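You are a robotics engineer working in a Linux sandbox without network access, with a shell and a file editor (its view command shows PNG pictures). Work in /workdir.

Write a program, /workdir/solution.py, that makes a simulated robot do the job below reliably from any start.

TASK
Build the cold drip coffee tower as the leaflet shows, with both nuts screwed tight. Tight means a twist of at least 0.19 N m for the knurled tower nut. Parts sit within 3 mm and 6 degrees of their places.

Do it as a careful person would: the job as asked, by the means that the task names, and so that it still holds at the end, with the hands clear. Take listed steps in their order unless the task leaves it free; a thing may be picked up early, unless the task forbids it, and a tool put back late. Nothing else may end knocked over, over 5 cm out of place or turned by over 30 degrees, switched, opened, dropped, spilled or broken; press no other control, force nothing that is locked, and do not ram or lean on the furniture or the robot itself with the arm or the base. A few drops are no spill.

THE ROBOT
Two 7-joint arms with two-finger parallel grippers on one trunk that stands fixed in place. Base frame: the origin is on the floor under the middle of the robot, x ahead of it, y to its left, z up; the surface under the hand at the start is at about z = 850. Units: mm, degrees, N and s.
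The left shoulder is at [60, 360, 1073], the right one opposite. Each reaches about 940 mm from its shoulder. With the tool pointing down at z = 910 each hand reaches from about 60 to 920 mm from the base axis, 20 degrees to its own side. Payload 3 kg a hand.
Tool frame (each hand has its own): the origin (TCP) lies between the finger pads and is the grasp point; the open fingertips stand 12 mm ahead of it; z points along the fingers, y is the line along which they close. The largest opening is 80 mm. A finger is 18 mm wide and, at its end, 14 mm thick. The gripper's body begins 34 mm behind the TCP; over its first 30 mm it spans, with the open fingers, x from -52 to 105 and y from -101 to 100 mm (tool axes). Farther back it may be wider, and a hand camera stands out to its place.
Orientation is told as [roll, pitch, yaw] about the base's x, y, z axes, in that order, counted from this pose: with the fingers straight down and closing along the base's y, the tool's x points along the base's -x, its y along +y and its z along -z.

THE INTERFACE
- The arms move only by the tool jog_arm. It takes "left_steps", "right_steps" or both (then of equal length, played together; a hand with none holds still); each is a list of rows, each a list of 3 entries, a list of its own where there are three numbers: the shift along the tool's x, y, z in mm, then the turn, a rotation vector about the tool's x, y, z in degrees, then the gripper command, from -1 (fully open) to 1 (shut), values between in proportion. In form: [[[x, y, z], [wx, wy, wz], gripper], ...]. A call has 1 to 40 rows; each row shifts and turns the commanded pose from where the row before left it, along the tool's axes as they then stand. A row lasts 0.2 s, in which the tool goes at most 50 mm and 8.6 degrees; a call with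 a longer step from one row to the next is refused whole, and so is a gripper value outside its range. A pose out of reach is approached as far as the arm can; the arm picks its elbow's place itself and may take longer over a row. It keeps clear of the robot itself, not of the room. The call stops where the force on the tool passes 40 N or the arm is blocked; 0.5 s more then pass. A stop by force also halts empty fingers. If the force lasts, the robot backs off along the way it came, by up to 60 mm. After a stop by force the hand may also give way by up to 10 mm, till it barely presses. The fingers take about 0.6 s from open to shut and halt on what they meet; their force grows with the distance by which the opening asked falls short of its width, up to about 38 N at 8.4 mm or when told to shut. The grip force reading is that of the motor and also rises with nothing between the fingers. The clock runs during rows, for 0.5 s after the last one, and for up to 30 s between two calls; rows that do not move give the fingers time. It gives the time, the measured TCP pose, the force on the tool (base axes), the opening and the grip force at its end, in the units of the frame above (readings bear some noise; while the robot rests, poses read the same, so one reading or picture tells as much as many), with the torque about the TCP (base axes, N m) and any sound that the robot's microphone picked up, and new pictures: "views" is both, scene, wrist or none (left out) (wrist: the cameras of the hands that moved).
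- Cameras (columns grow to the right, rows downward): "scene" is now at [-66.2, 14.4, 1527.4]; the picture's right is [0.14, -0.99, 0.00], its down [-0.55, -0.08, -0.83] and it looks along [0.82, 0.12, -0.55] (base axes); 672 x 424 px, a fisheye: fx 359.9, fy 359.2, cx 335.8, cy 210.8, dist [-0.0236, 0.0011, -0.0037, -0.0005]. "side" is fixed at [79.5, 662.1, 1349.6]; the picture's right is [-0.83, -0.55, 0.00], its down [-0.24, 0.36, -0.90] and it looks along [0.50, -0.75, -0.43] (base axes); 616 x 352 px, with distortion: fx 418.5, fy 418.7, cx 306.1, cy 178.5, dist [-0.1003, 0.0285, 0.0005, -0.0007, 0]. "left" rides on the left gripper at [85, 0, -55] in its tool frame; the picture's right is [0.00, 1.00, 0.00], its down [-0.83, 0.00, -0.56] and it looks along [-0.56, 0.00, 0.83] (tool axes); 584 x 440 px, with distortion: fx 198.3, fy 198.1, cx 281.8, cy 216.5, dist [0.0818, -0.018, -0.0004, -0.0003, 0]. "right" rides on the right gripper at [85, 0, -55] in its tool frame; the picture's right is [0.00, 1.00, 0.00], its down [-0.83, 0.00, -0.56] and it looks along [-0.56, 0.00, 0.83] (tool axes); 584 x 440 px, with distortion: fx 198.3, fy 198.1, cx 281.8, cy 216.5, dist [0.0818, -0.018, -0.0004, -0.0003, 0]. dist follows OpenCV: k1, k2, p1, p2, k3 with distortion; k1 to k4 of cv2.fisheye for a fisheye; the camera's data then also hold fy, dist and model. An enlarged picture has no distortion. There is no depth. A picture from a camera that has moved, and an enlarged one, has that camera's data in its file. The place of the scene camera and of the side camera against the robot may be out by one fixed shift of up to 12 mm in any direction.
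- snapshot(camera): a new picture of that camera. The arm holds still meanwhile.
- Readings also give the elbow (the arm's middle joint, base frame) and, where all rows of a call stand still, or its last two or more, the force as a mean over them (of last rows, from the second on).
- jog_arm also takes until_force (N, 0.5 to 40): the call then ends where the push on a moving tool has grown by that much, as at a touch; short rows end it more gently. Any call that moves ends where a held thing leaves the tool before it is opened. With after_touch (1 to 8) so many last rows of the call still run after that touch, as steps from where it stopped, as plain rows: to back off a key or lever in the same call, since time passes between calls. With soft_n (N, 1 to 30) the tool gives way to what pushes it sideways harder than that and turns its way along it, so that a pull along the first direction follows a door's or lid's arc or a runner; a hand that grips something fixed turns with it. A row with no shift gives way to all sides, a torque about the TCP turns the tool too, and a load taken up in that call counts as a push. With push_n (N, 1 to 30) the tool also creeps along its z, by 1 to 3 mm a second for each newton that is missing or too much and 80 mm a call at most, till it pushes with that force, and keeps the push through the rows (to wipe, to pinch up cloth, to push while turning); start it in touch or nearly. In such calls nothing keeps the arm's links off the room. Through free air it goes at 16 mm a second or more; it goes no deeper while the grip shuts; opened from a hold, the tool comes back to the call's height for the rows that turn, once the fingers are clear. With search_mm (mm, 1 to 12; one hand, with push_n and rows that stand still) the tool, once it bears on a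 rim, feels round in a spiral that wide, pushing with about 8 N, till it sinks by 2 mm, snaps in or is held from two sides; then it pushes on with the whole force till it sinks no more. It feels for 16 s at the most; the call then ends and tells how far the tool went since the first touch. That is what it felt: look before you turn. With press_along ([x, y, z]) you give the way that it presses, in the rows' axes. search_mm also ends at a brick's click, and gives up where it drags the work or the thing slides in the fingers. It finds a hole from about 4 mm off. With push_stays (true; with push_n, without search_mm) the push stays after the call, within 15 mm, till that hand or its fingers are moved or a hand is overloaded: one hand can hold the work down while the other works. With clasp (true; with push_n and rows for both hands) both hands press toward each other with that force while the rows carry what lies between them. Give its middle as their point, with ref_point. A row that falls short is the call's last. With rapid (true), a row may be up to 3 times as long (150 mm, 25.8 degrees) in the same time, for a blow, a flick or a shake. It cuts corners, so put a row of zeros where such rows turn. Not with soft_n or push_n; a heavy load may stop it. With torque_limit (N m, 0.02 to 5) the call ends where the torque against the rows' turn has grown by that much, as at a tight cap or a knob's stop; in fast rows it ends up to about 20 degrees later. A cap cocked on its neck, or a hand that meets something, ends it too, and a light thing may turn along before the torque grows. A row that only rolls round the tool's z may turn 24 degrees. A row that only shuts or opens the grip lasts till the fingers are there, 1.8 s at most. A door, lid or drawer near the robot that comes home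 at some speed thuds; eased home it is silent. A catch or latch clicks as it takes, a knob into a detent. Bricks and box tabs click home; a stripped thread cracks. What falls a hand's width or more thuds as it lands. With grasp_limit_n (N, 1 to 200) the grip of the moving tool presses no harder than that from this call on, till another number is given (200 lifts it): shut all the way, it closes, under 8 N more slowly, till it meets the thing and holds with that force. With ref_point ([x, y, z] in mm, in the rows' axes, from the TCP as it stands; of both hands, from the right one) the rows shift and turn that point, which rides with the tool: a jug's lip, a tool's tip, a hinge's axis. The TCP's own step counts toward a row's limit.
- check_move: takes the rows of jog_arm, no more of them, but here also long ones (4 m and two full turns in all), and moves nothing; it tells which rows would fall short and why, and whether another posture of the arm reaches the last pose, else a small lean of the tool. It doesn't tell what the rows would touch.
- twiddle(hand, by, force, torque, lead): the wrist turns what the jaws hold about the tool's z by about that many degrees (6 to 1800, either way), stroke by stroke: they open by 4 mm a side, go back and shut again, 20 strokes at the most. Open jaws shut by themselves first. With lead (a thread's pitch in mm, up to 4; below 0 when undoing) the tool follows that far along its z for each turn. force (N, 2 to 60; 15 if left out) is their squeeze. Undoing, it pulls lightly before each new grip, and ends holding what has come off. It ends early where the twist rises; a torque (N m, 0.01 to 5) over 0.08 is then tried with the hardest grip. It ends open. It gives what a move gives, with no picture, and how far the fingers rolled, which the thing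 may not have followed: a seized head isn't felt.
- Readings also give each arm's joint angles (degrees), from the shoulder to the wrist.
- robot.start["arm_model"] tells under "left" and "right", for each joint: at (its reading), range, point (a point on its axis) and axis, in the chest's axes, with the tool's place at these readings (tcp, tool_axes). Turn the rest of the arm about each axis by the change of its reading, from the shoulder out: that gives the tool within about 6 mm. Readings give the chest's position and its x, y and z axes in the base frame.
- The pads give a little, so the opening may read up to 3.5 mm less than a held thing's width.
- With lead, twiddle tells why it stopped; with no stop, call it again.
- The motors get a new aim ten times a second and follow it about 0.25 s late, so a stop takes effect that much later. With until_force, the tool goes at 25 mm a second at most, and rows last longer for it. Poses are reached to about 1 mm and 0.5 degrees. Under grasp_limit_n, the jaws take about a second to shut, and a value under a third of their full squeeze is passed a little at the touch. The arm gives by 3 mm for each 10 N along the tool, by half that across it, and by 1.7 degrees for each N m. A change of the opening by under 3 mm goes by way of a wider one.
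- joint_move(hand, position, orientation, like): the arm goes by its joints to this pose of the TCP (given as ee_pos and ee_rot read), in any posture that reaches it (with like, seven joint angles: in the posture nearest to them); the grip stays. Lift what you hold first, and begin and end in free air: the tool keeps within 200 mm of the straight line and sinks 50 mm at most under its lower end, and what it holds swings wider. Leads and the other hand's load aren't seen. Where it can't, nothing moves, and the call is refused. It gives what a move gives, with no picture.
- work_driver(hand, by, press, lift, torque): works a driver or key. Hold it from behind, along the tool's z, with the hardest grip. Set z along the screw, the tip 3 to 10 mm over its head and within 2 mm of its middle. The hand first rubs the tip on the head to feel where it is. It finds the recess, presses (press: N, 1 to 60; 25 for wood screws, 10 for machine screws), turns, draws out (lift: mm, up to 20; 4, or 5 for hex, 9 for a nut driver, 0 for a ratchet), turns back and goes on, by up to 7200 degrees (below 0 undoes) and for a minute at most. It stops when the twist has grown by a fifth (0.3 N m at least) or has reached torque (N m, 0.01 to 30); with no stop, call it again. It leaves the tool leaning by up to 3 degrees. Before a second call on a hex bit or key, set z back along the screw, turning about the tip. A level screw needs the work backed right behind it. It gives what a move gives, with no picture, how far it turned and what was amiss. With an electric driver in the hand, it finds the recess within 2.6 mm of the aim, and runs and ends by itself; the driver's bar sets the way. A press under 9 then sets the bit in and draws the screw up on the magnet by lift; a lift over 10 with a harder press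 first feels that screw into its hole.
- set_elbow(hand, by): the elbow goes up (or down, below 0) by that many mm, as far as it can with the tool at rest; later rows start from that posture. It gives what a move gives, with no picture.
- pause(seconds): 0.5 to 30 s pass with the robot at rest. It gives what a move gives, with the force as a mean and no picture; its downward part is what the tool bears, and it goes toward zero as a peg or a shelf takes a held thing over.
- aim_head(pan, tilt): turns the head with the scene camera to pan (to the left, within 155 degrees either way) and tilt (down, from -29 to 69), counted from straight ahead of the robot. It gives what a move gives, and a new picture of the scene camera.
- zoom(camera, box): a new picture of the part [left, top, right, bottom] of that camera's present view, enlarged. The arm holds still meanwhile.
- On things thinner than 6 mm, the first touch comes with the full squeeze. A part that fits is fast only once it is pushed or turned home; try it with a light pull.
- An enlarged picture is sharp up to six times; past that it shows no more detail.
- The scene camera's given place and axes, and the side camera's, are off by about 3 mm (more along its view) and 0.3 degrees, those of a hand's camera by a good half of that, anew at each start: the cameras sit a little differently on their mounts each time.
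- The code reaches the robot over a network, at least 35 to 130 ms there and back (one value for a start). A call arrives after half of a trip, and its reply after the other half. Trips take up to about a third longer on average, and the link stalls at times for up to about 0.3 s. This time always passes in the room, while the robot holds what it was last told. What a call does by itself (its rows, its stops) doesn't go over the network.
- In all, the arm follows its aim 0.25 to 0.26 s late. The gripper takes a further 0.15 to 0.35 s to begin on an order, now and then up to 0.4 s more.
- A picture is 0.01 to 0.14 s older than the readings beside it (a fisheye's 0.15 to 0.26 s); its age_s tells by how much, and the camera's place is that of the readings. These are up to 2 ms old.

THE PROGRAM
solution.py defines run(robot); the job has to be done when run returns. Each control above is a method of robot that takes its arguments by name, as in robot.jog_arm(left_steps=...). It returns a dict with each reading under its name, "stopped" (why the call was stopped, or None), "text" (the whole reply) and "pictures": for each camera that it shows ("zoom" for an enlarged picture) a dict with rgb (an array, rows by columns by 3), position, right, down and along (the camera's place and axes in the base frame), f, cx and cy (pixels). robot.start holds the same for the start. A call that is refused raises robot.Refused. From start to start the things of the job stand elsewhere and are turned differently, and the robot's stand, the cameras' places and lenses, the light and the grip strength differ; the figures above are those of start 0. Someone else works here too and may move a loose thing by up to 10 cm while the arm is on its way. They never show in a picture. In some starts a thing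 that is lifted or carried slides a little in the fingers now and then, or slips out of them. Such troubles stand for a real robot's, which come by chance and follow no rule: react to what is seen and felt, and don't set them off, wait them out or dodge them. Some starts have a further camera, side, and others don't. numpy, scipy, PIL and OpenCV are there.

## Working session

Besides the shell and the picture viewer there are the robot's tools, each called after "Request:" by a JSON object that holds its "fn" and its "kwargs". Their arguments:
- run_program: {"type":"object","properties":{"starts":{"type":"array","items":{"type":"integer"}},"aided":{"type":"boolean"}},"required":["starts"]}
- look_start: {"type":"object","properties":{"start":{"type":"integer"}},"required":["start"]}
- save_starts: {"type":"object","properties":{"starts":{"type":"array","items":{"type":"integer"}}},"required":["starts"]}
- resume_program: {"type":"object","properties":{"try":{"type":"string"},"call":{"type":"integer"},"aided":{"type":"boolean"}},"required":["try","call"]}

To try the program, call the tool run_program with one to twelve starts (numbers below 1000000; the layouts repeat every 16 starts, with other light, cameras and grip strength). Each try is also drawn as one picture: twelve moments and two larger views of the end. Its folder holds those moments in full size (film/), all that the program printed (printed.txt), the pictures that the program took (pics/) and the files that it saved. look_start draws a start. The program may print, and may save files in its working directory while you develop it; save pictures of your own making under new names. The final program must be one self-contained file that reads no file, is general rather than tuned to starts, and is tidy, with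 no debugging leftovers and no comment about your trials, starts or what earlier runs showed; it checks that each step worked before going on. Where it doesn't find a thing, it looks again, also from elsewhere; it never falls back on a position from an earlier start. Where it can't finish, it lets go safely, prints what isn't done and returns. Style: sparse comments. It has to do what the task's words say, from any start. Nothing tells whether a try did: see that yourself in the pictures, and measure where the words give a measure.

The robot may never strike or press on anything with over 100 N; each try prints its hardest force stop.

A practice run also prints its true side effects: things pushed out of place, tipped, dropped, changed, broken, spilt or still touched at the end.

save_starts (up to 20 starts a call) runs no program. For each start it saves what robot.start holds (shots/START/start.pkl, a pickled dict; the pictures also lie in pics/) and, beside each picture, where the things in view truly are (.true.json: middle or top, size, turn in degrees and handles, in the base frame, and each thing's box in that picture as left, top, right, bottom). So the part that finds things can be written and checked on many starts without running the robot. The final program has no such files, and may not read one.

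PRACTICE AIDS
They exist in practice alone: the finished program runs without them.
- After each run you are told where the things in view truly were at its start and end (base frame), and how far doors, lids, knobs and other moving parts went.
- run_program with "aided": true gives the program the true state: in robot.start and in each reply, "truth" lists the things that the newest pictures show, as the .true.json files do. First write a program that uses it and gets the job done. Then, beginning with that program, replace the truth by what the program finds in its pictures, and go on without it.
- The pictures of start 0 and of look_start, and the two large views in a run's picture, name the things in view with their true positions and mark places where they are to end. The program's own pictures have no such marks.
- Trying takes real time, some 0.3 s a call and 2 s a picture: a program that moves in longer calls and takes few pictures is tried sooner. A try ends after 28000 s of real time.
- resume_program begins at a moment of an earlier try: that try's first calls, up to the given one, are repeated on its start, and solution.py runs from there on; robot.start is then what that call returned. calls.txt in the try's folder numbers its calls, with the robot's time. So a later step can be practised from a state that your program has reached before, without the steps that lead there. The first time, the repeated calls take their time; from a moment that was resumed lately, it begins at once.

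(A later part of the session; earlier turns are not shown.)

```bash
cd /workdir; W=230 dev/lg 035_start306 513 607 | cut -c1-230
```

```text
 513 672.1 . jog_a l 4 [652.9 -32.6 1165.0] [0.0 0.0 -161.4] F [0.1 -0.6 -0.2] T [-0.01 -0.03 0.01] w 35.2 
 513 672.1 < fit_in 
 513 672.1 > screw E180 ('step' 11 'nut')
 514 673.4 . joint l 0 [651.5 -32.7 1150.3] [-0.1 0.0 -146.2] F [-0.1 -0.6 0.1] T [-0.03 -0.02 0.01] w 35.2 
 515 674.4 . jog_a l 1 [651.7 -32.8 1150.2] [-0.1 0.0 -146.3] F [0.6 -0.1 0.0] T [0.02 0.01 0.0] w 39.9 
 516 674.4 < refit_tower True d[-0.25 0.12 0.18] r[-0.02 0.05 -0.07] [712.8 -44.6 849.6] lean 0.0 yaw 168.6
 517 675.5 . joint l 0 [651.5 -32.7 1134.3] [-0.1 0.0 -146.3] F [0.0 1.1 -0.1] T [-0.04 -0.01 0.02] w 39.9 
 518 676.4 . joint l 0 [651.7 -32.5 1117.9] [0.0 0.1 -146.3] F [0.0 0.0 -0.1] T [0.01 0.02 0.01] w 39.9 
 519 677.6 . jog_a l 1 [651.9 -32.5 1118.4] [-0.1 0.1 -146.3] F [-0.4 0.3 0.0] T [-0.04 0.01 0.01] w 25.6 
 520 678.8 . jog_a l 1 [651.9 -32.6 1118.5] [-0.1 0.1 -146.3] F [-0.3 -0.2 0.5] T [0.01 0.01 0.03] w 39.4 
 521 743.6 . twidd l 0 {'by': 1620.0} [651.8 -32.4 1114.9] [-0.2 -0.2 133.2] F [0.1 -0.8 -0.8] T [0.02 0.02 -0.02] w 40.4 
 521 743.6 TEXT [('stopped' None) ('t' 743.6) ('fingers rolled' 980.0) ('strokes' 6)] t: 743.6 | left_ee_pos: [651.8 -32.4 1114.9] | left_ee_rot: [-0.2 -0.2 133.2] | left_ft_force: [0.1 -0.8 -0.8] | left_mean force: [-0.12 0.04 -0
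 522 746.1 . joint l 0 [651.4 -32.8 1114.6] [-0.1 -0.1 -146.4] F [-0.3 0.2 -0.3] T [-0.01 0.0 0.01] w 40.4 
 523 746.1 < refit_tower True d[-0.15 0.2 0.17] r[0.03 -0.02 0.03] [712.7 -44.4 849.8] lean 0.0 yaw 168.7
 524 747.2 . joint l 0 [651.6 -32.6 1114.5] [-0.1 -0.1 -146.6] F [-0.1 -0.2 -0.8] T [0.03 0.02 0.01] w 40.4 
 525 797.6 . twidd l 0 {'by': 640.0} [651.7 -32.4 1113.3] [-0.5 -0.2 -66.1] F [-0.3 -0.5 -0.4] T [-0.02 0.0 0.03] w 40.6 
 525 797.6 TEXT [('stopped' None) ('t' 797.6) ('fingers rolled' 640.0) ('strokes' 5)] t: 797.6 | left_ee_pos: [651.7 -32.4 1113.3] | left_ee_rot: [-0.5 -0.2 -66.1] | left_ft_force: [-0.3 -0.5 -0.4] | left_mean force: [-0.02 0.07 0
 526 800.3 . joint l 0 [651.8 -32.3 1113.3] [0.0 -0.2 -146.4] F [-0.1 0.2 -0.6] T [0.02 0.01 -0.02] w 40.6 
 527 800.3 < refit_tower True d[0.05 -0.14 0.09] r[0. -0.02 -0.14] [712.7 -44.6 849.9] lean 0.1 yaw 168.5
 528 801.4 . joint l 0 [651.7 -32.4 1113.3] [0.0 -0.2 -146.3] F [0.2 0.8 -0.3] T [0.0 0.01 -0.03] w 40.6 
 529 868.0 . twidd l 0 {'by': 1080.0} [651.3 -32.1 1110.9] [0.0 0.5 165.6] F [0.1 -0.6 -0.7] T [0.0 -0.03 0.02] w 40.3 
 529 868.0 TEXT [('stopped' None) ('t' 868.0) ('fingers rolled' 768.0) ('strokes' 6)] t: 868.0 | left_ee_pos: [651.3 -32.1 1110.9] | left_ee_rot: [0.0 0.5 165.6] | left_ft_force: [0.1 -0.6 -0.7] | left_mean force: [-0.16 0.03 0.19
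 530 869.7 . joint l 0 [651.2 -32.5 1110.5] [0.0 -0.1 -146.2] F [-0.1 0.8 -0.3] T [0.02 0.02 -0.01] w 40.3 
 531 869.7 < refit_tower True d[-0.35 0.04 -0.09] r[-0.01 0.01 -0.03] [712.4 -44.5 849.8] lean 0.0 yaw 168.5
 532 870.7 . joint l 0 [651.2 -32.4 1110.6] [0.0 -0.1 -146.4] F [-1.1 -0.1 -0.6] T [-0.01 0.02 0.03] w 40.3 
 533 873.1 . jog_a l 9 [651.3 -32.4 1110.0] [0.1 0.1 -96.5] F [0.3 -1.0 0.1] T [0.0 -0.02 0.01] w 40.3 
 534 874.0 . joint l 0 [651.5 -32.0 1110.9] [0.1 0.1 -96.6] F [-0.6 0.5 0.4] T [0.0 -0.02 0.01] w 40.3 
 535 875.0 . jog_a l 1 [651.6 -32.0 1110.9] [0.1 0.1 -96.6] F [-0.7 -0.2 1.9] T [0.06 -0.05 -0.03] w 25.0 
 536 876.0 . jog_a l 17 {'torque_limit': 0.15000000000000002} [651.6 -32.1 1110.9] [0.0 0.1 -98.8] F [0.4 0.1 0.2] T [0.01 0.01 -0.05] w 25.3 stopped in row 2 (left hand): the torque grew by the amount asked; the commanded pose is
 537 877.2 . jog_a l 1 [651.6 -32.1 1110.9] [0.1 0.1 -98.8] F [-0.9 0.1 -0.3] T [0.02 0.0 -0.02] w 40.2 
 538 878.4 . jog_a l 3 [651.6 -32.1 1111.0] [0.1 0.1 -111.8] F [0.2 0.8 1.2] T [0.03 0.0 -0.06] w 40.2 
 539 879.2 . joint l 0 [651.6 -32.2 1111.0] [0.1 0.1 -111.6] F [0.4 0.2 -0.3] T [0.03 0.0 0.03] w 40.2 
 540 880.8 . jog_a l 1 [651.5 -32.1 1111.1] [0.0 0.1 -111.6] F [0.8 -0.9 -0.1] T [-0.04 -0.08 -0.01] w 25.8 
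 541 885.8 . jog_a l 12 {'torque_limit': 0.28} [651.8 -31.9 1111.1] [-0.2 0.0 178.9] F [-0.7 -0.3 0.6] T [0.01 -0.02 0.19] w 25.6 
 542 887.0 . jog_a l 1 [651.8 -31.9 1111.0] [-0.2 0.0 178.4] F [-0.5 0.5 -0.4] T [-0.01 -0.02 0.05] w 40.4 
 543 887.0 < refit_tower True d[-0.06 0.27 -0.22] r[0.03 -0.01 -0.2] [712.3 -44.3 849.6] lean 0.1 yaw 168.3
 544 888.0 . joint l 0 [651.8 -31.9 1111.1] [-0.2 0.0 178.4] F [0.3 0.1 0.3] T [-0.01 -0.03 -0.01] w 40.4 
 545 891.4 . jog_a l 13 [651.0 -32.0 1110.5] [0.0 -0.2 -104.0] F [0.2 0.2 0.4] T [0.03 -0.01 0.0] w 40.4 
 546 892.2 . joint l 0 [651.0 -32.0 1110.4] [0.0 -0.2 -104.2] F [-0.4 -0.1 -0.5] T [-0.04 0.02 0.01] w 40.4 
 547 893.4 . jog_a l 1 [651.3 -32.5 1110.5] [0.1 0.1 -104.2] F [1.1 -2.3 -0.1] T [-0.01 -0.04 -0.01] w 25.4 
 548 898.6 . jog_a l 15 {'torque_limit': 0.28} [651.6 -31.9 1110.6] [-0.1 0.0 171.0] F [0.0 1.7 -0.1] T [-0.05 -0.02 0.08] w 25.7 
 549 899.6 . jog_a l 1 [651.1 -32.7 1110.5] [-0.1 0.0 170.9] F [0.4 0.0 0.3] T [0.0 -0.02 -0.02] w 39.8 
 550 899.6 < refit_tower True d[-0.3 -0.32 -0.11] r[0.01 -0.01 -0.26] [712. -44.6 849.5] lean 0.1 yaw 168.0
 551 900.6 . joint l 0 [651.1 -32.6 1110.6] [-0.1 0.0 171.0] F [0.1 -0.1 -0.1] T [0.03 0.0 -0.03] w 39.8 
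 552 904.4 . jog_a l 16 [650.5 -31.8 1110.6] [0.1 -0.2 -97.0] F [-0.3 0.0 -0.5] T [0.0 0.03 0.01] w 39.8 
 553 905.3 . joint l 0 [650.6 -31.7 1110.6] [0.1 -0.2 -97.2] F [0.4 0.2 -0.1] T [0.01 -0.02 0.01] w 39.8 
 554 906.5 . jog_a l 1 [651.3 -31.8 1110.9] [0.2 0.1 -96.9] F [2.5 -1.9 0.3] T [0.02 0.0 -0.01] w 24.9 
 555 913.3 . jog_a l 17 {'torque_limit': 0.28} [650.5 -31.5 1110.7] [0.0 0.3 163.2] F [0.3 -1.2 0.6] T [-0.07 -0.02 -0.04] w 25.4 
 556 914.5 . jog_a l 1 [650.6 -31.5 1110.6] [0.0 0.3 163.2] F [-0.2 0.4 -0.2] T [0.03 -0.03 0.01] w 40.6 
 557 914.5 < refit_tower True d[-0.37 0.07 0.01] r[0.01 -0. -0.25] [711.6 -44.5 849.5] lean 0.1 yaw 167.8
 558 915.5 . joint l 0 [650.5 -31.5 1110.7] [0.0 0.3 163.2] F [-0.5 0.1 -0.1] T [0.01 0.05 -0.01] w 40.6 
 559 918.7 . jog_a l 13 [651.0 -31.0 1110.7] [0.2 0.0 -119.4] F [-0.3 1.0 -0.4] T [0.01 0.02 -0.02] w 40.6 
 560 919.5 . joint l 0 [650.8 -31.2 1110.5] [0.1 0.0 -119.6] F [-0.1 0.8 -0.1] T [0.02 -0.01 0.0] w 40.6 
 561 920.7 . jog_a l 1 [651.3 -31.5 1110.4] [0.2 0.0 -119.6] F [1.3 0.0 0.3] T [0.0 0.05 0.0] w 25.6 
 562 924.6 . jog_a l 10 {'torque_limit': 0.28} [650.4 -31.9 1110.7] [0.0 0.0 -174.4] F [-1.1 0.1 0.4] T [-0.03 -0.03 0.08] w 24.8 
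 563 925.6 . jog_a l 1 [650.4 -31.9 1110.7] [0.0 0.0 -174.6] F [-0.3 -1.3 0.7] T [0.04 0.0 -0.03] w 39.9 
 564 925.6 < refit_tower True d[-0.21 -0.75 0.12] r[0.04 -0.01 -0.75] [711.4 -45.3 849.6] lean 0.1 yaw 167.0
 565 926.6 . joint l 0 [650.4 -31.9 1110.7] [0.0 0.0 -174.6] F [0.3 0.4 0.0] T [-0.01 -0.02 0.03] w 39.9 
 566 929.4 . jog_a l 11 [650.4 -31.5 1110.6] [0.1 -0.1 -112.6] F [-0.2 0.9 -0.6] T [0.0 0.0 0.04] w 39.9 
 567 930.2 . joint l 0 [650.5 -31.8 1110.6] [0.1 -0.1 -112.8] F [-0.6 -0.3 -0.2] T [-0.01 -0.05 -0.03] w 39.9 
 568 931.5 . jog_a l 1 [650.8 -31.9 1110.6] [0.1 -0.1 -112.8] F [2.6 -2.6 0.4] T [-0.05 -0.1 -0.02] w 25.5 
 569 936.1 . jog_a l 12 {'torque_limit': 0.25} [650.9 -31.9 1110.7] [-0.1 0.1 177.3] F [0.2 1.5 -0.8] T [-0.02 0.01 0.18] w 25.5 
 570 937.3 . jog_a l 1 [650.6 -32.2 1110.7] [-0.1 0.1 177.3] F [0.2 0.0 -0.2] T [0.02 0.01 0.0] w 40.1 
 571 937.3 < refit_tower True d[-0.11 0.02 -0.01] r[0.01 -0.01 0.05] [711.3 -45.3 849.6] lean 0.1 yaw 167.1
 572 938.3 . joint l 0 [650.7 -32.1 1110.7] [-0.1 0.1 177.3] F [0.1 1.0 0.1] T [0.0 -0.01 -0.03] w 40.1 
 573 941.5 . jog_a l 13 [650.5 -32.4 1110.5] [-0.2 0.2 -105.4] F [0.1 0.2 0.2] T [-0.02 -0.01 -0.02] w 40.1 
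 574 942.3 . joint l 0 [650.6 -32.1 1110.7] [-0.1 0.2 -105.5] F [0.5 0.6 -0.1] T [-0.02 -0.05 -0.03] w 40.1 
 575 943.5 . jog_a l 1 [650.8 -32.1 1110.7] [-0.1 0.2 -105.5] F [-0.5 -0.2 0.1] T [-0.03 -0.15 0.03] w 25.0 
 576 949.1 . jog_a l 15 {'torque_limit': 0.25} [650.7 -31.9 1110.7] [0.0 0.1 169.7] F [1.8 -2.5 -0.4] T [0.0 -0.05 0.07] w 25.8 
 577 950.3 . jog_a l 1 [650.7 -31.8 1110.8] [0.0 0.1 169.7] F [-0.1 0.2 -0.6] T [-0.01 0.02 -0.01] w 40.6 
 578 950.3 < refit_tower True d[-0.08 -0. -0.06] r[0.01 -0. -0.13] [711.2 -45.3 849.5] lean 0.1 yaw 167.0
 579 951.4 . joint l 0 [650.7 -31.8 1110.7] [0.0 0.1 169.7] F [0.0 0.8 -0.1] T [-0.02 -0.03 -0.02] w 40.6 
 580 955.2 . jog_a l 16 [650.1 -32.4 1111.0] [0.0 0.0 -98.0] F [0.6 0.0 -0.5] T [0.01 -0.02 -0.02] w 40.6 
 581 956.0 . joint l 0 [650.2 -32.2 1110.8] [0.0 0.0 -98.2] F [0.1 -0.5 -0.4] T [-0.03 -0.01 -0.01] w 40.6 
 582 957.2 . jog_a l 1 [650.8 -32.2 1110.8] [0.0 0.0 -98.2] F [2.4 0.1 0.3] T [0.05 0.08 -0.06] w 25.0 
 583 963.6 . jog_a l 17 {'torque_limit': 0.26} [650.5 -31.8 1110.8] [0.0 0.0 161.9] F [-1.1 0.6 0.0] T [0.0 -0.06 -0.05] w 25.4 
 584 964.6 . jog_a l 1 [650.6 -31.8 1110.9] [0.0 0.0 161.9] F [-0.2 -0.2 -0.6] T [0.03 0.01 0.0] w 40.3 
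 585 964.6 < refit_tower True d[-0.01 0.09 0.] r[0.01 -0. 0.06] [711.2 -45.2 849.5] lean 0.1 yaw 167.0
 586 965.6 . joint l 0 [650.5 -31.8 1110.8] [0.0 0.0 161.9] F [0.3 -0.5 -0.2] T [0.0 0.03 0.0] w 40.3 
 587 968.8 . jog_a l 13 [650.3 -32.0 1110.4] [-0.2 0.1 -120.3] F [-0.1 0.3 -0.1] T [-0.03 0.0 0.03] w 40.3 
 588 969.6 . joint l 0 [650.5 -31.8 1110.9] [-0.1 0.1 -120.5] F [0.1 1.0 0.6] T [0.0 0.01 0.02] w 40.3 
 589 971.0 . jog_a l 1 [650.7 -31.9 1110.9] [-0.1 0.1 -120.5] F [1.5 -1.4 -0.9] T [0.01 0.04 -0.04] w 25.6 
 590 975.2 . jog_a l 10 {'torque_limit': 0.24} [649.9 -31.9 1110.9] [-0.2 0.2 -175.5] F [-0.8 -0.5 1.0] T [-0.03 0.02 0.16] w 25.0 
 591 976.4 . jog_a l 1 [649.9 -31.9 1110.9] [-0.2 0.2 -175.5] F [0.6 -0.7 0.4] T [-0.01 0.02 -0.01] w 39.9 
 592 976.4 < refit_tower True d[-0.18 -0.5 0.09] r[0.03 -0.01 -0.52] [711. -45.7 849.6] lean 0.2 yaw 166.5
 593 977.5 . joint l 0 [649.9 -31.9 1110.9] [-0.2 0.2 -175.5] F [-1.3 0.3 0.8] T [0.0 0.03 0.04] w 39.9 
 594 980.3 . jog_a l 11 [649.9 -31.9 1110.8] [0.3 0.0 -113.4] F [0.6 -0.9 0.5] T [0.04 0.01 0.0] w 39.9 
 595 981.1 . joint l 0 [649.7 -31.7 1110.5] [0.3 0.0 -113.5] F [-0.3 -0.5 0.0] T [-0.02 0.0 -0.04] w 39.9 
 596 982.3 . jog_a l 1 [650.3 -31.9 1110.3] [-0.2 0.0 -113.5] F [1.3 -0.6 0.1] T [-0.04 -0.11 -0.03] w 25.5 
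 597 986.9 . jog_a l 12 {'torque_limit': 0.21000000000000002} [651.0 -31.8 1110.9] [0.0 0.2 176.9] F [-0.1 -0.1 -0.1] T [0.09 -0.01 0.11] w 25.4 
 598 987.9 . jog_a l 1 [651.1 -31.8 1110.9] [0.0 0.2 176.5] F [-0.4 -0.2 0.2] T [-0.01 0.01 0.01] w 40.1 
 599 987.9 < refit_tower True d[-0.24 0.06 -0.01] r[0.01 -0.01 -0.03] [710.8 -45.6 849.6] lean 0.2 yaw 166.5
 600 988.9 . joint l 0 [650.2 -31.4 1110.8] [0.0 0.2 176.4] F [0.2 -0.1 0.2] T [0.01 -0.01 -0.02] w 40.1 
 601 992.1 . jog_a l 13 [650.3 -31.4 1111.8] [0.0 -0.1 -105.8] F [-0.5 0.4 0.3] T [0.01 0.0 0.01] w 40.1 
 602 992.9 . joint l 0 [650.3 -31.3 1110.6] [0.0 -0.1 -106.0] F [-0.5 0.5 -0.4] T [0.0 -0.01 0.03] w 40.1 
 603 994.3 . jog_a l 1 [650.1 -32.4 1110.7] [0.0 -0.1 -106.0] F [0.2 -0.5 0.7] T [0.01 -0.07 0.02] w 24.8 
 604 995.5 . jog_a l 15 {'torque_limit': 0.2} [650.2 -31.7 1110.8] [0.1 0.4 -113.6] F [-0.8 -0.4 1.4] T [0.03 -0.09 0.03] w 25.6 stopped in row 3 (left hand): the torque grew by the amount asked; the commanded pose is now the meas
 605 996.7 . jog_a l 1 [650.8 -30.8 1110.8] [0.1 0.4 -113.6] F [-0.3 0.4 -0.4] T [-0.01 0.0 0.03] w 40.5 
 606 997.5 . jog_a l 1 [650.8 -30.9 1110.8] [0.1 0.4 -113.6] F [-0.2 0.4 -1.6] T [0.0 0.0 0.0] w 40.5 
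 607 999.1 . jog_a l 5 [650.2 -30.9 1156.4] [0.1 0.4 -113.6] F [0.2 -0.1 -0.1] T [0.03 0.04 0.01] w 40.5 
 607 999.1 < screw 
 607 999.1 > recover E194 ('step' 12 'nut')
 607 999.1 < recover 
 607 999.1 > fit_in E195 ('step' 12 'nut')
 607 999.1 > choose_grip E196 ('step' 12 'nut')
 607 999.1 < choose_grip right part [495.1 -18.6 850.3] lean 0.0 yaw -0.0 grasp [0.2 0.8 15.9] lean 165.0 yaw -105.0 tool [495.3 -17.9 866.2] lean 165.0 yaw -105.0 q [43. 19. -2. 111. -9. 63. -29.]
 607 999.1 > pick E197 
```

```bash
cd /workdir; W=200 dev/lg 035_start314 623 700 | grep -v " \. " 
```

```text
 623 1087.7 < screw 
 623 1087.7 > recover E211 ('step' 13 'valve')
 623 1087.7 < recover 
 623 1087.7 > fit_in E212 ('step' 13 'valve')
 623 1087.7 > choose_grip E213 ('step' 13 'valve')
 623 1087.7 < choose_grip left part [535.8 -17.9 851.4] lean 53.5 yaw -123.6 grasp [-1.5 0.2 50.6] lean 150.0 yaw 171.5 tool [506.4 -44.6 882.7] lean 156.5 yaw 42.3 q [56. 18. -6. 113. -27. 53. -70.]
 623 1087.7 > pick E214 
 626 1091.0 fit valve 1.17
 626 1091.0 < observe True d[0.13 -1.36 -0.16] r[-0.57 0.12 -0.34] [536. -19.2 851.3] lean 53.0 yaw -123.7 
 628 1094.5 fit valve 1.11
 628 1094.5 < observe True d[-0.03 -0.05 -1.15] r[-0. -0.02 0.04] [536. -19.3 850.1] lean 53.0 yaw -123.6 
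 630 1099.0 < pick True
 631 1101.4 > carry E217 ('step' 13 'valve')
 634 1106.5 < refit_hold d[-0.33 0.63 -0.19] r[-0.21 -0.14 1.35] 
 635 1106.5 < refit_tower True d[-0.31 0.66 -0.12] r[-0. -0.01 -0.6] [641.8 27.3 848.8] lean 0.0 yaw -100.3
 635 1106.5 < carry 
 635 1106.5 > insert E220 left ('step' 13 'valve') 
 640 1110.5 < refit_hold d[-0.06 0.11 -0.06] r[-0.06 -0.14 0.38] 
 640 1110.5 < refit_tower True d[0.06 0.11 0.13] r[-0.01 -0.04 0.] [641.9 27.4 848.9] lean 0.1 yaw -100.3
 650 1119.0 < insert 
 655 1123.4 < refit_tower True d[0.21 0.25 -0.28] r[-0. 0.02 0.06] [642.1 27.6 848.7] lean 0.0 yaw -100.3
 655 1123.4 > inspect E224 left ('step' 13 'valve') ('part' 13 'valve') [184]
 655 1123.4 < inspect True [-0.1 -0.1 219.9] lean 0.0 yaw 3.2 
 655 1123.4 < fit_in 
 655 1123.4 > recover E225 ('step' 14 'bung')
 655 1123.4 < recover 
 655 1123.4 > fit_in E226 ('step' 14 'bung')
 655 1123.4 > choose_grip E227 ('step' 14 'bung')
 655 1123.4 < choose_grip left part [452.3 279.1 850.5] lean 0.0 yaw 0.0 grasp [0. 0. 14.] lean 180.0 yaw -0.0 tool [452.3 279.1 864.5] lean 180.0 yaw 0.0 q [12. -13. 0. 155. -0. 39. -168.]
 655 1123.4 > pick E228 
 658 1128.1 fit bung 0.94
 658 1128.1 < observe True d[0.43 -0.53 -0.6] r[-0.09 0.03 -0.] [452.7 278.6 849.8] lean 0.1 yaw 0.0 
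 660 1131.3 fit bung 0.90
 660 1131.3 < observe True d[0.17 0.03 0.31] r[0.06 -0.01 0.] [452.9 278.6 850.2] lean 0.0 yaw 0.0 
 662 1135.8 < pick True
 663 1138.1 > carry E231 ('step' 14 'bung')
 666 1142.0 < refit_hold d[0.11 -0.08 -0.66] r[0.27 -0.26 -0.] 
 667 1142.0 < refit_tower True d[0.09 -0.15 0.28] r[-0.11 -0.05 0.] [642.2 27.5 849.] lean 0.1 yaw -100.3
 667 1142.0 < carry 
 667 1142.0 > insert E234 left ('step' 14 'bung') 
 671 1144.4 < refit_hold d[0.09 -0.04 -0.08] r[0.17 -0.01 -0.] 
 671 1144.4 < refit_tower True d[-0.12 -0.01 -0.18] r[-0.05 0.01 0.01] [642.1 27.5 848.8] lean 0.2 yaw -100.3
 679 1151.4 < insert 
 684 1155.9 < refit_tower True d[-0.32 0.2 -0.02] r[0.03 0.03 -0.05] [641.8 27.7 848.7] lean 0.1 yaw -100.3
 684 1155.9 > inspect E238 left ('step' 14 'bung') ('part' 4 'bung') [192]
 684 1155.9 < inspect True [0.3 0.5 254.8] lean 0.0 yaw 0.0 
 684 1155.9 < fit_in 
 684 1155.9 > recover E239 ('step' 15 'tank')
 684 1155.9 < recover 
 684 1155.9 > fit_in E240 ('step' 15 'tank')
 684 1155.9 > choose_grip E241 ('step' 15 'tank')
 684 1155.9 < choose_grip right part [710.7 -287.6 857.6] lean 0.1 yaw -0.0 grasp [0. 0. 84.] lean 180.0 yaw -150.0 tool [710.6 -287.6 941.6] lean 179.9 yaw -150.0 q [6. 21. -0. 98. -0. 61. -24.]
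 684 1155.9 > pick E242 
 688 1164.1 fit tank 0.97
 688 1164.1 < observe True d[-0.71 -0.5 0.52] r[-0.04 0.06 0.] [710. -288.1 858.1] lean 0.1 yaw -0.0 
 690 1168.0 fit tank 1.01
 690 1168.0 < observe True d[-0. 0.09 0.4] r[0.04 -0.05 -0.] [710. -288. 858.5] lean 0.0 yaw -0.0 
 692 1172.7 < pick True
 693 1175.0 > carry E245 ('step' 15 'tank')
 696 1179.0 < refit_hold d[-0.09 -0.27 -0.08] r[0.25 -0.24 0.] 
 697 1179.0 < refit_tower True d[0.75 0.08 0.18] r[-0.01 -0.01 0.13] [642.5 27.7 848.9] lean 0.1 yaw -100.2
 697 1179.0 < carry 
 697 1179.0 > insert E248 right ('step' 15 'tank') 
```

```bash
cd /workdir; ls runs | grep -E "^02[0-2]"; ls dev; for r in runs/021* runs/022*; do echo $r; head -c 2500 $r/printed.txt; done; grep -n "twiddle" runs/035_start306/calls.txt | head -3; grep "TEXT" runs/035_start307/log.txt | cut -c1-330 | sed -n 3p
```

```text
020_start10
020_start11
020_start5
020_start7
020_start8
020_start9
021_start7
022_start7
ba.py
base0.py
bd.py
both.sh
build.py
collect.py
dims.py
drags.py
dragtest.py
ed.py
ep.py
flip.py
flip2.py
flip3.py
hook.py
ins.py
leaf.py
lg
moves.py
mv
nuts
off.py
prof.py
rect.py
reobs.py
sab.py
sab2.py
sheet.py
slides.py
stats.py
t1.py
t10.py
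t11.py
t12.py
t13.py
t14.py
t15.py
t2.py
t3.py
t4.py
t5.py
t6.py
t7.py
t8.py
t9.py
terr.py
why.py
why2.py
why3.py
why4.py
widths.py
runs/021_start7
built 11 calls 684 t 1005 pics 2 cpu 2 real 1035 mem ['126', '108']
runs/022_start7
built 11 calls 536 t 859 pics 1 cpu 1 real 202 mem ['126', '108']
521:521 743.6 s twiddle
525:525 797.6 s twiddle
529:529 868.0 s twiddle
 532  824.8   TEXT [('stopped', 'it turns too hard, or the strokes slip, at about 0.25 N m'), ('t', 824.8), ('fingers rolled', 537.0), ('strokes', 5)] t: 824.8 | left_ee_pos: [360.0, 479.9, 1290.5] | left_ee_rot: [0.1, 0.1, 0.0] | left_ft_force: [-0.2, -0.2, 0.2] | left_mean force: [0.06, -0.1, -0.01] | left_ft_torque: [0.03, -0
```

```bash
cd /workdir; for r in runs/02[078]_* runs/032* runs/035*; do echo -n "$(basename $r) "; grep -A1 "> inspect.*'valve')" $r/log.txt | grep "< inspect" | sed -E 's/.*s (True|False).*yaw/\1/' | tr '\n' ' '; echo; done; ls runs/035_start314; head -c 600 runs/035_start314/calls.txt
```

```text
020_start10 True -100.0 
020_start11 True -5.0 
020_start5 False -89.0 True -89.0 
020_start7 True -100.0 
020_start8 False 115.0 False 115.0 True -93.0 
020_start9 True -95.0 
027_start53 False 0.2  True -1.6  
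027_start55 True -0.0  
027_start56 False 105.0  False 104.9  True 0.2  
027_start60 True 0.0  
027_start62 True -0.5  
027_start63 True -0.1  
027_start64 True -0.2  
027_start66 True -0.3  
028_start100 True -0.1  
028_start102 True -1.5  
028_start103 True -0.3  
028_start104 False 119.9  False 119.6  True 0.3  
028_start105 True 0.2  
028_start106 
028_start107 
028_start109 True 0.4  
028_start97 True 0.1  
028_start99 True 0.1  
032_start208 True -0.1  
032_start209 True -0.1  
032_start210 True -0.0  
032_start212 True -0.3  
032_start213 False -0.0  True 0.5  
032_start218 True 0.6  
032_start219 
032_start220 True -0.3  
032_start222 True -0.2  
032_start223 True -2.9  
035_start305 True 0.2  
035_start306 True 0.3  
035_start307 True 0.2  
035_start310 True -1.4  
035_start311 True 0.2  
035_start312 False 104.4  True 0.2  
035_start313 True -0.9  
035_start314 True 3.2  
035_start315 True 0.3  
035_start317 True -0.1  
calls.txt
episodes.pkl
film
film.png
log.txt
pics
printed.txt
solution.py
start.pkl
views0000.pkl
views0120.pkl
1 2.2 s jog_arm
2 4.3 s jog_arm
3 6.7 s joint_move
4 8.3 s joint_move
5 9.4 s joint_move
6 9.4 s zoom
7 9.4 s zoom
8 9.5 s zoom
9 9.6 s zoom
10 12.0 s joint_move
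11 12.0 s zoom
12 12.1 s zoom
13 12.1 s zoom
14 12.2 s zoom
15 12.2 s zoom
16 12.3 s zoom
17 15.1 s joint_move
18 15.1 s zoom
19 15.1 s zoom
20 15.2 s zoom
21 15.2 s zoom
22 15.3 s zoom
23 15.4 s zoom
24 18.8 s joint_move
25 20.8 s joint_move
26 20.8 s zoom
27 20.8 s zoom
28 20.9 s zoom
29 20.9 s zoom
30 24.1 s joint_move
31 24.1 s zoom
32 24.2 s zoom
33 24.2 s zoom
34 24.3 s zoom
35 24.3 s zoom
36 24.4 s zoom
37 26.5 s joint_move
38 
```

```bash
cd /workdir; for r in 021_start7 022_start7; do python3 - <<EOF
import re
s=open('runs/$r/solution.py').read()
m=re.search(r'^_EXTRA = (.*)$', s, re.M)
print(eval(m.group(1)) if m else None)
EOF
done; W=170 dev/lg 022_start7 0 2000 | head -40; W=150 dev/lg 035_start314 640 655;  grep -n "> insert.*valve" runs/032_start223/log.txt
```

```text
arm = j.arms[0]
arm.aim = arm.tool
def tw(n=3, arm=arm):
    rs = [arm.call('pause', arm.aim, seconds=.5) for _ in range(n)]
    return np.mean([r['left_ft_torque'] for r in rs], 0).round(3), np.mean([r['left_mean force'] for r in rs], 0).round(1), rs[-1]['left_grasp_force'], rs[-1]['left_width']
r = arm.call('pause', arm.aim, seconds=2); _log('XX', r['text'].replace('\n', ' | '))
_log('XX joints', arm.joints)
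T0 = arm.tool
arm.grip(0); _log('XX grip', *tw())
for a in [2, 4, 6, 8, 10, 13, 16, 20, 24, 28, 34, 40]:
    arm.reach(T0 @ turn(a * Z)); t1 = arm.twist; _log('XX', a, t1, *tw())
arm.grip(40); j.refit_tower(arm, arm.look(j.base.skin))
T0 = arm.tool
arm.grip(0); _log('XX grip', *tw())
for a in [1, 2, 3, 4, 6, 8, 10, 13, 16, 20, 25, 30, 36, 44]:
    arm.reach(T0 @ turn(-a * Z)); t1 = arm.twist; _log('XX', -a, t1, *tw())
for a in [36, 30, 25, 20, 16, 13, 10, 8, 6, 4, 2, 0, -3, -6, -10, -15, -20]:
    arm.reach(T0 @ turn(-a * Z)); t1 = arm.twist; _log('XX', -a, t1, *tw())
arm.grip(40); j.refit_tower(arm, arm.look(j.base.skin))

arm = j.arms[0]
arm.aim = arm.tool
T0 = arm.tool
for step, lim in ((20, 0.34), (20, 0.28), (8, 0.28), (8, 0.24), (8, 0.21)):
    arm.grip(0)
    r = arm.call('jog_arm', left_steps=[[[0, 0, 0], [0, 0, step], 1]] * (80 // step), torque_limit=lim)
    _log('XX', step, lim, r['stopped'], rotvec(inv(T0) @ arm.tool).round(1), arm.twist, arm.width)
    arm.grip(36); arm.reach(T0)
j.refit_tower(arm, arm.look(j.base.skin))
T1 = T0 @ turn(40 * Z); arm.reach(T1)
arm.grip(0)
for a in range(5, 66, 5):
    arm.reach(T1 @ turn(-a * Z)); _log('XX', -a, arm.twist, arm.width)
arm.grip(40)

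 500 805.9 . jog_a l 1 [614.5 -37.1 1110.7] [0.0 0.0 -126.3] F [0.8 -0.8 0.5] T [0.05 0.01 -0.02] w 25.4 
 501 807.8 . jog_a l 4 {'torque_limit': 0.34} [614.4 -37.3 1110.6] [0.0 -0.2 153.9] F [-0.8 -0.7 1.2] T [-0.04 -0.02 0.04] w 25.7 
 501 807.8 XX 20 0.34 None [0.1 -0.2 79.8] 0.04 25.7
 502 809.0 . jog_a l 1 [614.3 -37.3 1110.6] [0.0 -0.2 153.9] F [0.6 -0.5 0.0] T [0.0 0.04 -0.03] w 36.8 
 503 811.6 . joint l 0 [614.3 -37.5 1110.7] [-0.1 0.0 -126.4] F [-0.9 0.1 -0.4] T [-0.02 0.0 0.03] w 36.8 
 504 812.9 . jog_a l 1 [614.2 -37.2 1110.8] [-0.1 0.0 -126.4] F [-2.7 1.6 0.6] T [-0.04 -0.01 0.04] w 25.1 
 505 814.9 . jog_a l 4 {'torque_limit': 0.28} [614.8 -37.9 1110.3] [0.0 -0.1 153.9] F [0.6 -0.3 0.9] T [0.01 -0.02 0.22] w 25.5 
 505 814.9 XX 20 0.28 None [0.1 -0.1 79.8] 0.22 25.5
 506 816.1 . jog_a l 1 [614.8 -37.9 1110.3] [0.0 0.0 153.8] F [-0.2 0.3 -0.2] T [-0.01 0.01 0.05] w 36.6 
 507 818.8 . joint l 0 [615.0 -37.0 1110.5] [-0.2 0.0 -126.2] F [-0.5 0.6 -0.4] T [-0.03 0.03 0.01] w 36.6 
 508 820.1 . jog_a l 1 [614.2 -37.0 1110.5] [-0.2 0.0 -126.3] F [-1.7 2.4 1.0] T [-0.02 -0.07 0.06] w 25.2 
 509 823.5 . jog_a l 10 {'torque_limit': 0.28} [614.0 -37.8 1110.8] [0.0 -0.2 153.8] F [0.4 -3.1 0.8] T [0.04 -0.04 0.13] w 25.6 
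 509 823.5 XX 8 0.28 None [0.1 -0.2 79.9] 0.13 25.6
 510 824.8 . jog_a l 1 [614.1 -37.0 1110.8] [0.0 -0.2 153.7] F [0.3 0.3 0.5] T [0.0 -0.02 -0.02] w 36.4 
 511 827.4 . joint l 0 [614.9 -37.4 1110.5] [-0.2 -0.1 -126.3] F [-0.4 0.4 0.2] T [-0.02 0.03 0.01] w 36.4 
 512 828.7 . jog_a l 1 [614.0 -36.9 1110.4] [-0.2 -0.1 -126.3] F [-3.0 1.6 -0.1] T [-0.02 -0.09 0.02] w 25.2 
 513 832.1 . jog_a l 10 {'torque_limit': 0.24} [614.1 -38.5 1110.5] [0.0 0.1 168.1] F [-0.5 -0.7 0.8] T [-0.04 0.01 -0.03] w 25.1 stopped in row 10 (left hand): the torqu
 513 832.1 XX 8 0.24 stopped in row 10 (left hand): the torque grew by the amount asked; the commanded pose is now the measured one [-0.1 0.1 65.6] -0.03 25.1
 514 833.3 . jog_a l 1 [614.1 -38.5 1110.5] [0.0 0.1 168.1] F [0.0 -0.5 0.1] T [-0.01 -0.04 0.0] w 35.9 
 515 835.6 . joint l 0 [614.1 -37.1 1110.9] [-0.1 -0.1 -126.3] F [0.0 0.1 1.0] T [0.0 -0.03 0.0] w 35.9 
 516 837.3 . jog_a l 1 [613.7 -36.8 1111.0] [-0.1 -0.1 -126.4] F [-2.9 1.7 0.7] T [-0.01 0.02 -0.01] w 24.8 
 517 839.3 . jog_a l 10 {'torque_limit': 0.21} [615.2 -36.9 1111.2] [0.0 0.0 -155.3] F [0.1 0.2 0.4] T [0.08 0.03 0.04] w 25.0 stopped in row 5 (left hand): the torque gr
 517 839.3 XX 8 0.21 stopped in row 5 (left hand): the torque grew by the amount asked; the commanded pose is now the measured one [0. 0. 29.] 0.04 25.0
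 518 840.6 . jog_a l 1 [615.2 -37.0 1111.2] [0.0 0.0 -155.3] F [-0.9 -0.5 0.1] T [-0.06 -0.03 -0.07] w 36.0 
 519 842.1 . joint l 0 [614.6 -37.1 1110.2] [-0.1 -0.1 -126.0] F [0.1 0.6 0.4] T [0.02 0.0 0.0] w 36.0 
 520 842.1 < refit_tower True d[-1.33 -2.41 -0.03] r[-0.01 -0.02 -1.04] [611.1 23.8 849.4] lean 0.1 yaw -87.9
 521 844.1 . joint l 0 [614.7 -37.5 1110.5] [0.0 0.0 -166.6] F [-0.6 -0.1 -0.4] T [-0.01 -0.01 -0.01] w 36.0 
 522 845.3 . jog_a l 1 [614.5 -37.8 1110.4] [0.0 0.0 -166.5] F [0.1 -1.3 -0.1] T [0.15 0.01 0.0] w 25.4 
 523 846.3 . joint l 0 [614.7 -37.5 1110.5] [0.0 0.0 -161.5] F [-0.3 -0.3 0.3] T [0.03 0.03 -0.16] w 24.9 
 523 846.3 XX -5 -0.16 24.9
 524 847.3 . joint l 0 [614.8 -37.3 1110.5] [0.0 0.0 -156.6] F [-1.0 0.5 0.1] T [0.02 0.0 -0.13] w 24.9 
 524 847.3 XX -10 -0.13 24.9
 525 848.2 . joint l 0 [615.1 -36.7 1110.6] [0.0 0.0 -151.4] F [0.2 0.2 -0.4] T [-0.07 0.0 -0.15] w 25.1 
 525 848.2 XX -15 -0.15 25.1
 526 849.2 . joint l 0 [615.0 -36.6 1110.6] [-0.1 0.0 -146.5] F [1.2 2.0 -0.9] T [0.02 0.01 -0.21] w 25.4 
 526 849.2 XX -20 -0.21 25.4
 527 850.1 . joint l 0 [614.1 -37.0 1110.4] [0.0 -0.1 -141.4] F [-0.5 0.8 0.4] T [-0.04 -0.04 -0.09] w 25.4 
 527 850.1 XX -25 -0.09 25.4
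 528 851.1 . joint l 0 [614.6 -36.4 1110.5] [0.0 -0.1 -136.2] F [-0.2 0.7 1.6] T [0.06 0.04 -0.05] w 25.4 
 528 851.1 XX -30 -0.05 25.4
 640 1110.5 < refit_hold d[-0.06 0.11 -0.06] r[-0.06 -0.14 0.38] 
 640 1110.5 < refit_tower True d[0.06 0.11 0.13] r[-0.01 -0.04 0.] [641.9 27.4 848.9] lean 0.1 yaw -100.3
 641 1112.0 . pause r 0 [360.2 -480.1 1289.9] [0.1 0.1 0.0] F [0.7 0.2 0.6] T [0.03 0.01 0.01] w 61.6 
 642 1112.8 . joint l 0 [642.7 28.4 1145.3] [-1.0 -29.8 -107.1] F [-0.6 0.1 -0.8] T [-0.03 0.0 0.0] w 15.2 
 643 1113.5 . joint l 0 [643.0 28.4 1142.5] [-1.1 -29.7 -106.9] F [-0.1 -0.2 -1.0] T [0.0 -0.01 -0.03] w 15.2 
 644 1114.3 . joint l 0 [642.8 28.1 1141.1] [-1.1 -29.7 -106.9] F [0.1 -0.7 -1.5] T [0.01 0.02 0.02] w 15.2 
 645 1115.1 . joint l 0 [643.0 28.3 1139.3] [-1.1 -29.7 -107.0] F [0.7 0.3 -0.8] T [0.0 0.01 -0.02] w 15.2 
 646 1115.8 . joint l 0 [642.7 28.1 1133.9] [-1.1 -29.7 -106.9] F [0.1 -0.4 -0.5] T [0.01 0.0 -0.02] w 15.2 
 647 1116.6 . joint l 0 [642.7 28.0 1128.0] [-1.1 -29.7 -107.0] F [1.0 0.8 -0.4] T [0.02 -0.03 0.01] w 15.2 
 648 1117.4 . joint l 0 [642.7 28.1 1122.4] [-1.1 -29.7 -107.0] F [0.2 -0.7 -1.3] T [-0.03 0.0 0.02] w 15.2 
 649 1118.2 . joint l 0 [642.5 28.7 1121.2] [-1.1 -29.7 -107.0] F [-0.5 -1.4 -0.6] T [-0.02 -0.02 -0.02] w 15.2 
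 650 1119.0 . joint l 0 [642.6 28.9 1119.9] [-1.1 -29.8 -107.0] F [0.5 0.5 0.9] T [-0.06 0.0 0.02] w 15.2 
 650 1119.0 < insert 
 651 1120.2 . jog_a l 1 [642.7 29.1 1119.4] [-1.0 -29.8 -107.0] F [0.6 -0.6 1.1] T [0.02 -0.01 -0.01] w 25.4 
 652 1121.7 . jog_a l 5 [642.6 29.1 1153.6] [-1.1 -29.7 -107.0] F [0.2 0.0 0.3] T [-0.04 0.0 0.02] w 25.4 
 655 1123.4 . jog_a l 5 [643.4 28.7 1191.0] [-1.1 -29.7 -106.9] F [0.4 0.4 -1.1] T [0.0 0.01 -0.01] w 25.4 
 655 1123.4 < refit_tower True d[0.21 0.25 -0.28] r[-0. 0.02 0.06] [642.1 27.6 848.7] lean 0.0 yaw -100.3
 655 1123.4 > inspect E224 left ('step' 13 'valve') ('part' 13 'valve') [184]
 655 1123.4 < inspect True [-0.1 -0.1 219.9] lean 0.0 yaw 3.2 
 655 1123.4 < fit_in 
 655 1123.4 > recover E225 ('step' 14 'bung')
 655 1123.4 < recover 
 655 1123.4 > fit_in E226 ('step' 14 'bung')
 655 1123.4 > choose_grip E227 ('step' 14 'bung')
 655 1123.4 < choose_grip left part [452.3 279.1 850.5] lean 0.0 yaw 0.0 grasp [0. 0. 14.] lean 180.0 yaw -0.0 tool [452.3 279.1 864.5] lean 180.0 yaw
 655 1123.4 > pick E228 
1008: 574 1006.2   > insert E200 right ('step', 13, 'valve') 
```

```bash
cd /workdir; for r in 035_start306 032_start210 027_start66; do echo $r; grep -E "> screw|torque_limit" runs/$r/log.txt | sed -E "s/.*> screw.*/|/; s/.*torque_limit': ([0-9.]{1,4}).* T \[[^]]*, ([-0-9.]+)\] w ([0-9.]+) ?(s?).*/\1:\2\4/" | tr '\n' ' '; echo; done; W=170 dev/lg 035_start306 1040 1060; grep -o "grasp_force: [0-9.]*" runs/021_start7/log.txt | head -3; grep "XX" runs/021_start7/log.txt | sed -n 3,16p | cut -c1-150
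```

```text
035_start306
| 0.15:-0.05s 0.28:0.19 0.28:0.08 0.28:-0.04 0.28:0.08 0.25:0.18 0.25:0.07 0.26:-0.05 0.24:0.16 0.21:0.11 0.2:0.03s | 0.22:0.02 0.22:0.0 0.22:0.01 0.22:0.05 0.22:-0.01 0.22:-0.03 0.22:-0.04 0.22:0.01 0.22:0.02 0.22:-0.04 0.24:0.02 0.22:0.01 0.22:-0.04 0.22:0.0 0.22:-0.03 0.22:0.04 0.23:-0.01 0.22:-0.03 0.22:-0.02 0.22:-0.01 0.22:0.0 0.22:0.11 0.14:-0.04s 0.28:0.1 0.28:0.09 0.28:0.25 0.28:0.04 0.25:0.08 0.29:0.13 0.23:0.12 0.22:0.08 0.21:0.12 0.21:0.15 | 0.14:-0.04s 0.29:-0.06 0.28:0.12 0.28:0.18 0.28:0.15 0.25:0.01 0.25:0.13 0.22:0.08 0.22:0.12 0.21:0.03 0.2:-0.03 | 0.14:0.09s 0.28:0.02 0.31:0.07 0.28:0.13 0.29:0.11 0.25:0.03 0.25:0.1 0.22:0.09 0.22:-0.12s 
032_start210
| | 0.22:0.03 0.22:0.01 0.22:-0.01 0.25:0.02 0.22:-0.03 0.22:0.04 0.22:0.0 0.23:-0.03 0.22:-0.02 0.22:0.06 0.22:0.02 0.22:0.03 0.22:0.02 0.25:-0.01 0.23:0.0 0.22:-0.02 0.23:-0.02 0.24:0.01 0.22:0.03 0.23:-0.02 0.22:-0.01 0.22:-0.18s 0.29:-0.16s 
027_start66
| | 0.22:0.01 0.22:-0.04 0.22:-0.03 0.22:0.01 0.22:0.01 0.22:-0.02 0.22:0.0 0.22:-0.03 0.25:0.03 0.25:0.02 0.25:-0.01 0.22:0.05 0.22:0.01 0.22:-0.02 0.22:0.03 0.22:-0.06 0.22:0.0 0.22:0.02 0.22:-0.02 0.22:-0.02 0.22:-0.03 0.22:-0.15s 0.28:-0.1s 
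1040 1683.2 . jog_a r 1 [772.6 -70.8 1111.3] [0.0 19.9 133.8] F [-0.2 0.1 -0.5] T [0.0 -0.01 0.0] w 40.3 
1041 1683.2 < refit_tower True d[0.4 -0.19 0.03] r[-0.01 -0. -0.45] [713.6 -49.9 849.9] lean 0.2 yaw 160.9
1042 1684.2 . joint r 0 [772.6 -70.8 1111.3] [0.0 19.9 133.8] F [0.6 -0.6 0.2] T [0.04 0.01 0.01] w 40.3 
1043 1685.4 . jog_a r 1 [772.8 -70.9 1110.3] [0.0 19.9 133.8] F [-0.6 -0.8 0.3] T [0.01 0.09 0.0] w 25.4 
1044 1686.6 . jog_a r 1 [772.8 -71.0 1110.8] [0.0 19.9 133.8] F [0.7 -0.6 0.4] T [0.0 -0.03 0.02] w 39.9 
1045 1690.4 . jog_a r 16 [772.7 -70.9 1110.9] [0.0 19.9 -134.0] F [-0.5 -0.4 -0.4] T [0.02 0.02 0.02] w 39.9 
1046 1691.2 . joint r 0 [772.7 -70.9 1111.0] [-0.1 19.9 -134.2] F [-0.7 0.1 0.7] T [0.04 0.0 -0.03] w 39.9 
1047 1692.4 . jog_a r 1 [772.5 -70.7 1111.0] [-0.1 19.9 -134.2] F [-1.1 -0.3 0.3] T [0.03 0.05 0.0] w 25.4 
1048 1697.2 . jog_a r 17 {'torque_limit': 0.22} [772.6 -70.9 1111.4] [-0.1 19.8 126.0] F [-1.6 -1.9 2.4] T [-0.02 0.05 0.09] w 24.8 
1049 1698.4 . jog_a r 1 [772.4 -70.7 1110.5] [-0.1 19.8 126.0] F [-0.5 -0.3 -0.8] T [0.02 -0.02 0.03] w 39.9 
1050 1698.4 < refit_tower True d[0.1 -0.06 0.03] r[-0. -0.02 -0.16] [713.7 -50. 850.] lean 0.2 yaw 160.8
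1051 1699.5 . joint r 0 [772.5 -70.7 1110.7] [-0.1 19.8 126.0] F [0.2 0.5 -0.7] T [0.04 0.02 0.0] w 39.9 
1052 1700.5 . jog_a r 1 [772.5 -70.7 1110.7] [-0.1 19.8 126.0] F [0.5 -0.1 -0.7] T [0.02 -0.01 0.0] w 24.7 
1053 1701.7 . jog_a r 1 [772.5 -70.7 1110.7] [-0.1 19.8 126.0] F [-0.1 -0.1 -1.3] T [0.02 0.0 0.0] w 40.0 
1054 1704.9 . jog_a r 13 [773.0 -71.4 1111.2] [-0.1 20.0 -156.8] F [0.2 0.7 -0.3] T [0.04 0.03 -0.03] w 40.0 
1055 1705.7 . joint r 0 [772.9 -71.1 1110.7] [-0.1 20.0 -157.0] F [-1.0 0.5 0.4] T [0.0 -0.01 -0.01] w 40.0 
1056 1706.9 . jog_a r 1 [772.8 -70.7 1110.8] [-0.1 20.0 -157.0] F [-1.0 -0.2 0.7] T [-0.11 -0.04 0.04] w 24.9 
1057 1710.5 . jog_a r 10 {'torque_limit': 0.22} [773.2 -71.2 1111.3] [0.0 19.8 153.2] F [0.7 -0.3 0.2] T [-0.02 0.05 -0.12] w 25.4 stopped in row 10 (right hand): the tor
1058 1711.7 . jog_a r 1 [773.2 -71.2 1111.2] [0.0 19.8 153.2] F [0.2 0.2 0.1] T [0.01 0.0 0.03] w 40.3 
1059 1712.5 . jog_a r 1 [773.2 -71.1 1111.3] [0.0 19.8 153.2] F [0.5 0.2 -0.4] T [0.01 -0.05 0.01] w 40.3 
1060 1714.1 . jog_a r 5 [773.9 -71.2 1156.9] [0.0 19.8 153.2] F [0.5 0.1 -0.4] T [-0.01 0.01 -0.01] w 40.3 
1060 1714.1 < screw 
1060 1714.1 > recover E261 ('step' 13 'valve')
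1060 1714.1 < recover 
1060 1714.1 > fit_in E262 ('step' 13 'valve')
1060 1714.1 > choose_grip E263 ('step' 13 'valve')
1060 1714.1 < choose_grip right part [459.9 -230.7 850.] lean 24.6 yaw 78.8 grasp [0. 0.8 50.9] lean 165.0 yaw 88.6 tool [480.4 -230.1 896.6] lean 169.3 yaw 166.6 q [18. 
1060 1714.1 > pick E264 
grasp_force: 0.1
grasp_force: 0.0
 504  811.8  XX grip [-0.02 -0.01  0.01] [-0.1  0.2  0.2] 21.2 25.2
 508  816.1  XX 2 0.23 [0.03 0.03 0.1 ] [-0.1  0.   0.1] 20.7 25.3
 512  820.4  XX 4 0.22 [ 0.01 -0.01  0.08] [0.3 0.2 0.4] 21.4 25.6
 516  824.7  XX 6 0.19 [-0.03  0.01  0.09] [-0.2 -0.3  0.3] 21.0 25.4
 520  829.0  XX 8 0.12 [-0.06 -0.    0.07] [-0.   0.2  0.2] 21.2 25.8
 524  833.2  XX 10 0.15 [0.03 0.02 0.05] [-0.2 -0.1  0.2] 21.0 25.8
 528  837.5  XX 13 0.09 [0.03 0.02 0.04] [-0.5 -0.2  0.2] 21.7 25.6
 532  841.8  XX 16 0.07 [0.04 0.03 0.05] [-0.3 -0.4  0.2] 20.9 25.4
 536  846.3  XX 20 0.09 [-0.01 -0.01  0.07] [0.9 0.  0.2] 21.1 25.3
 540  850.6  XX 24 0.09 [ 0.   -0.02  0.05] [0.4 0.  0.2] 21.2 25.4
 544  855.0  XX 28 0.18 [0.   0.01 0.08] [-1.4 -0.2  0.1] 20.7 25.0
 548  859.4  XX 34 0.13 [-0.03 -0.03  0.03] [ 0.8 -0.   0.2] 20.9 25.1
 552  863.8  XX 40 0.14 [0.07 0.   0.1 ] [0.3 0.1 0.2] 21.0 25.2
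 558  869.7  XX grip [ 0.   -0.01  0.03] [ 0.1 -0.1  0.2] 21.5 25.1
```

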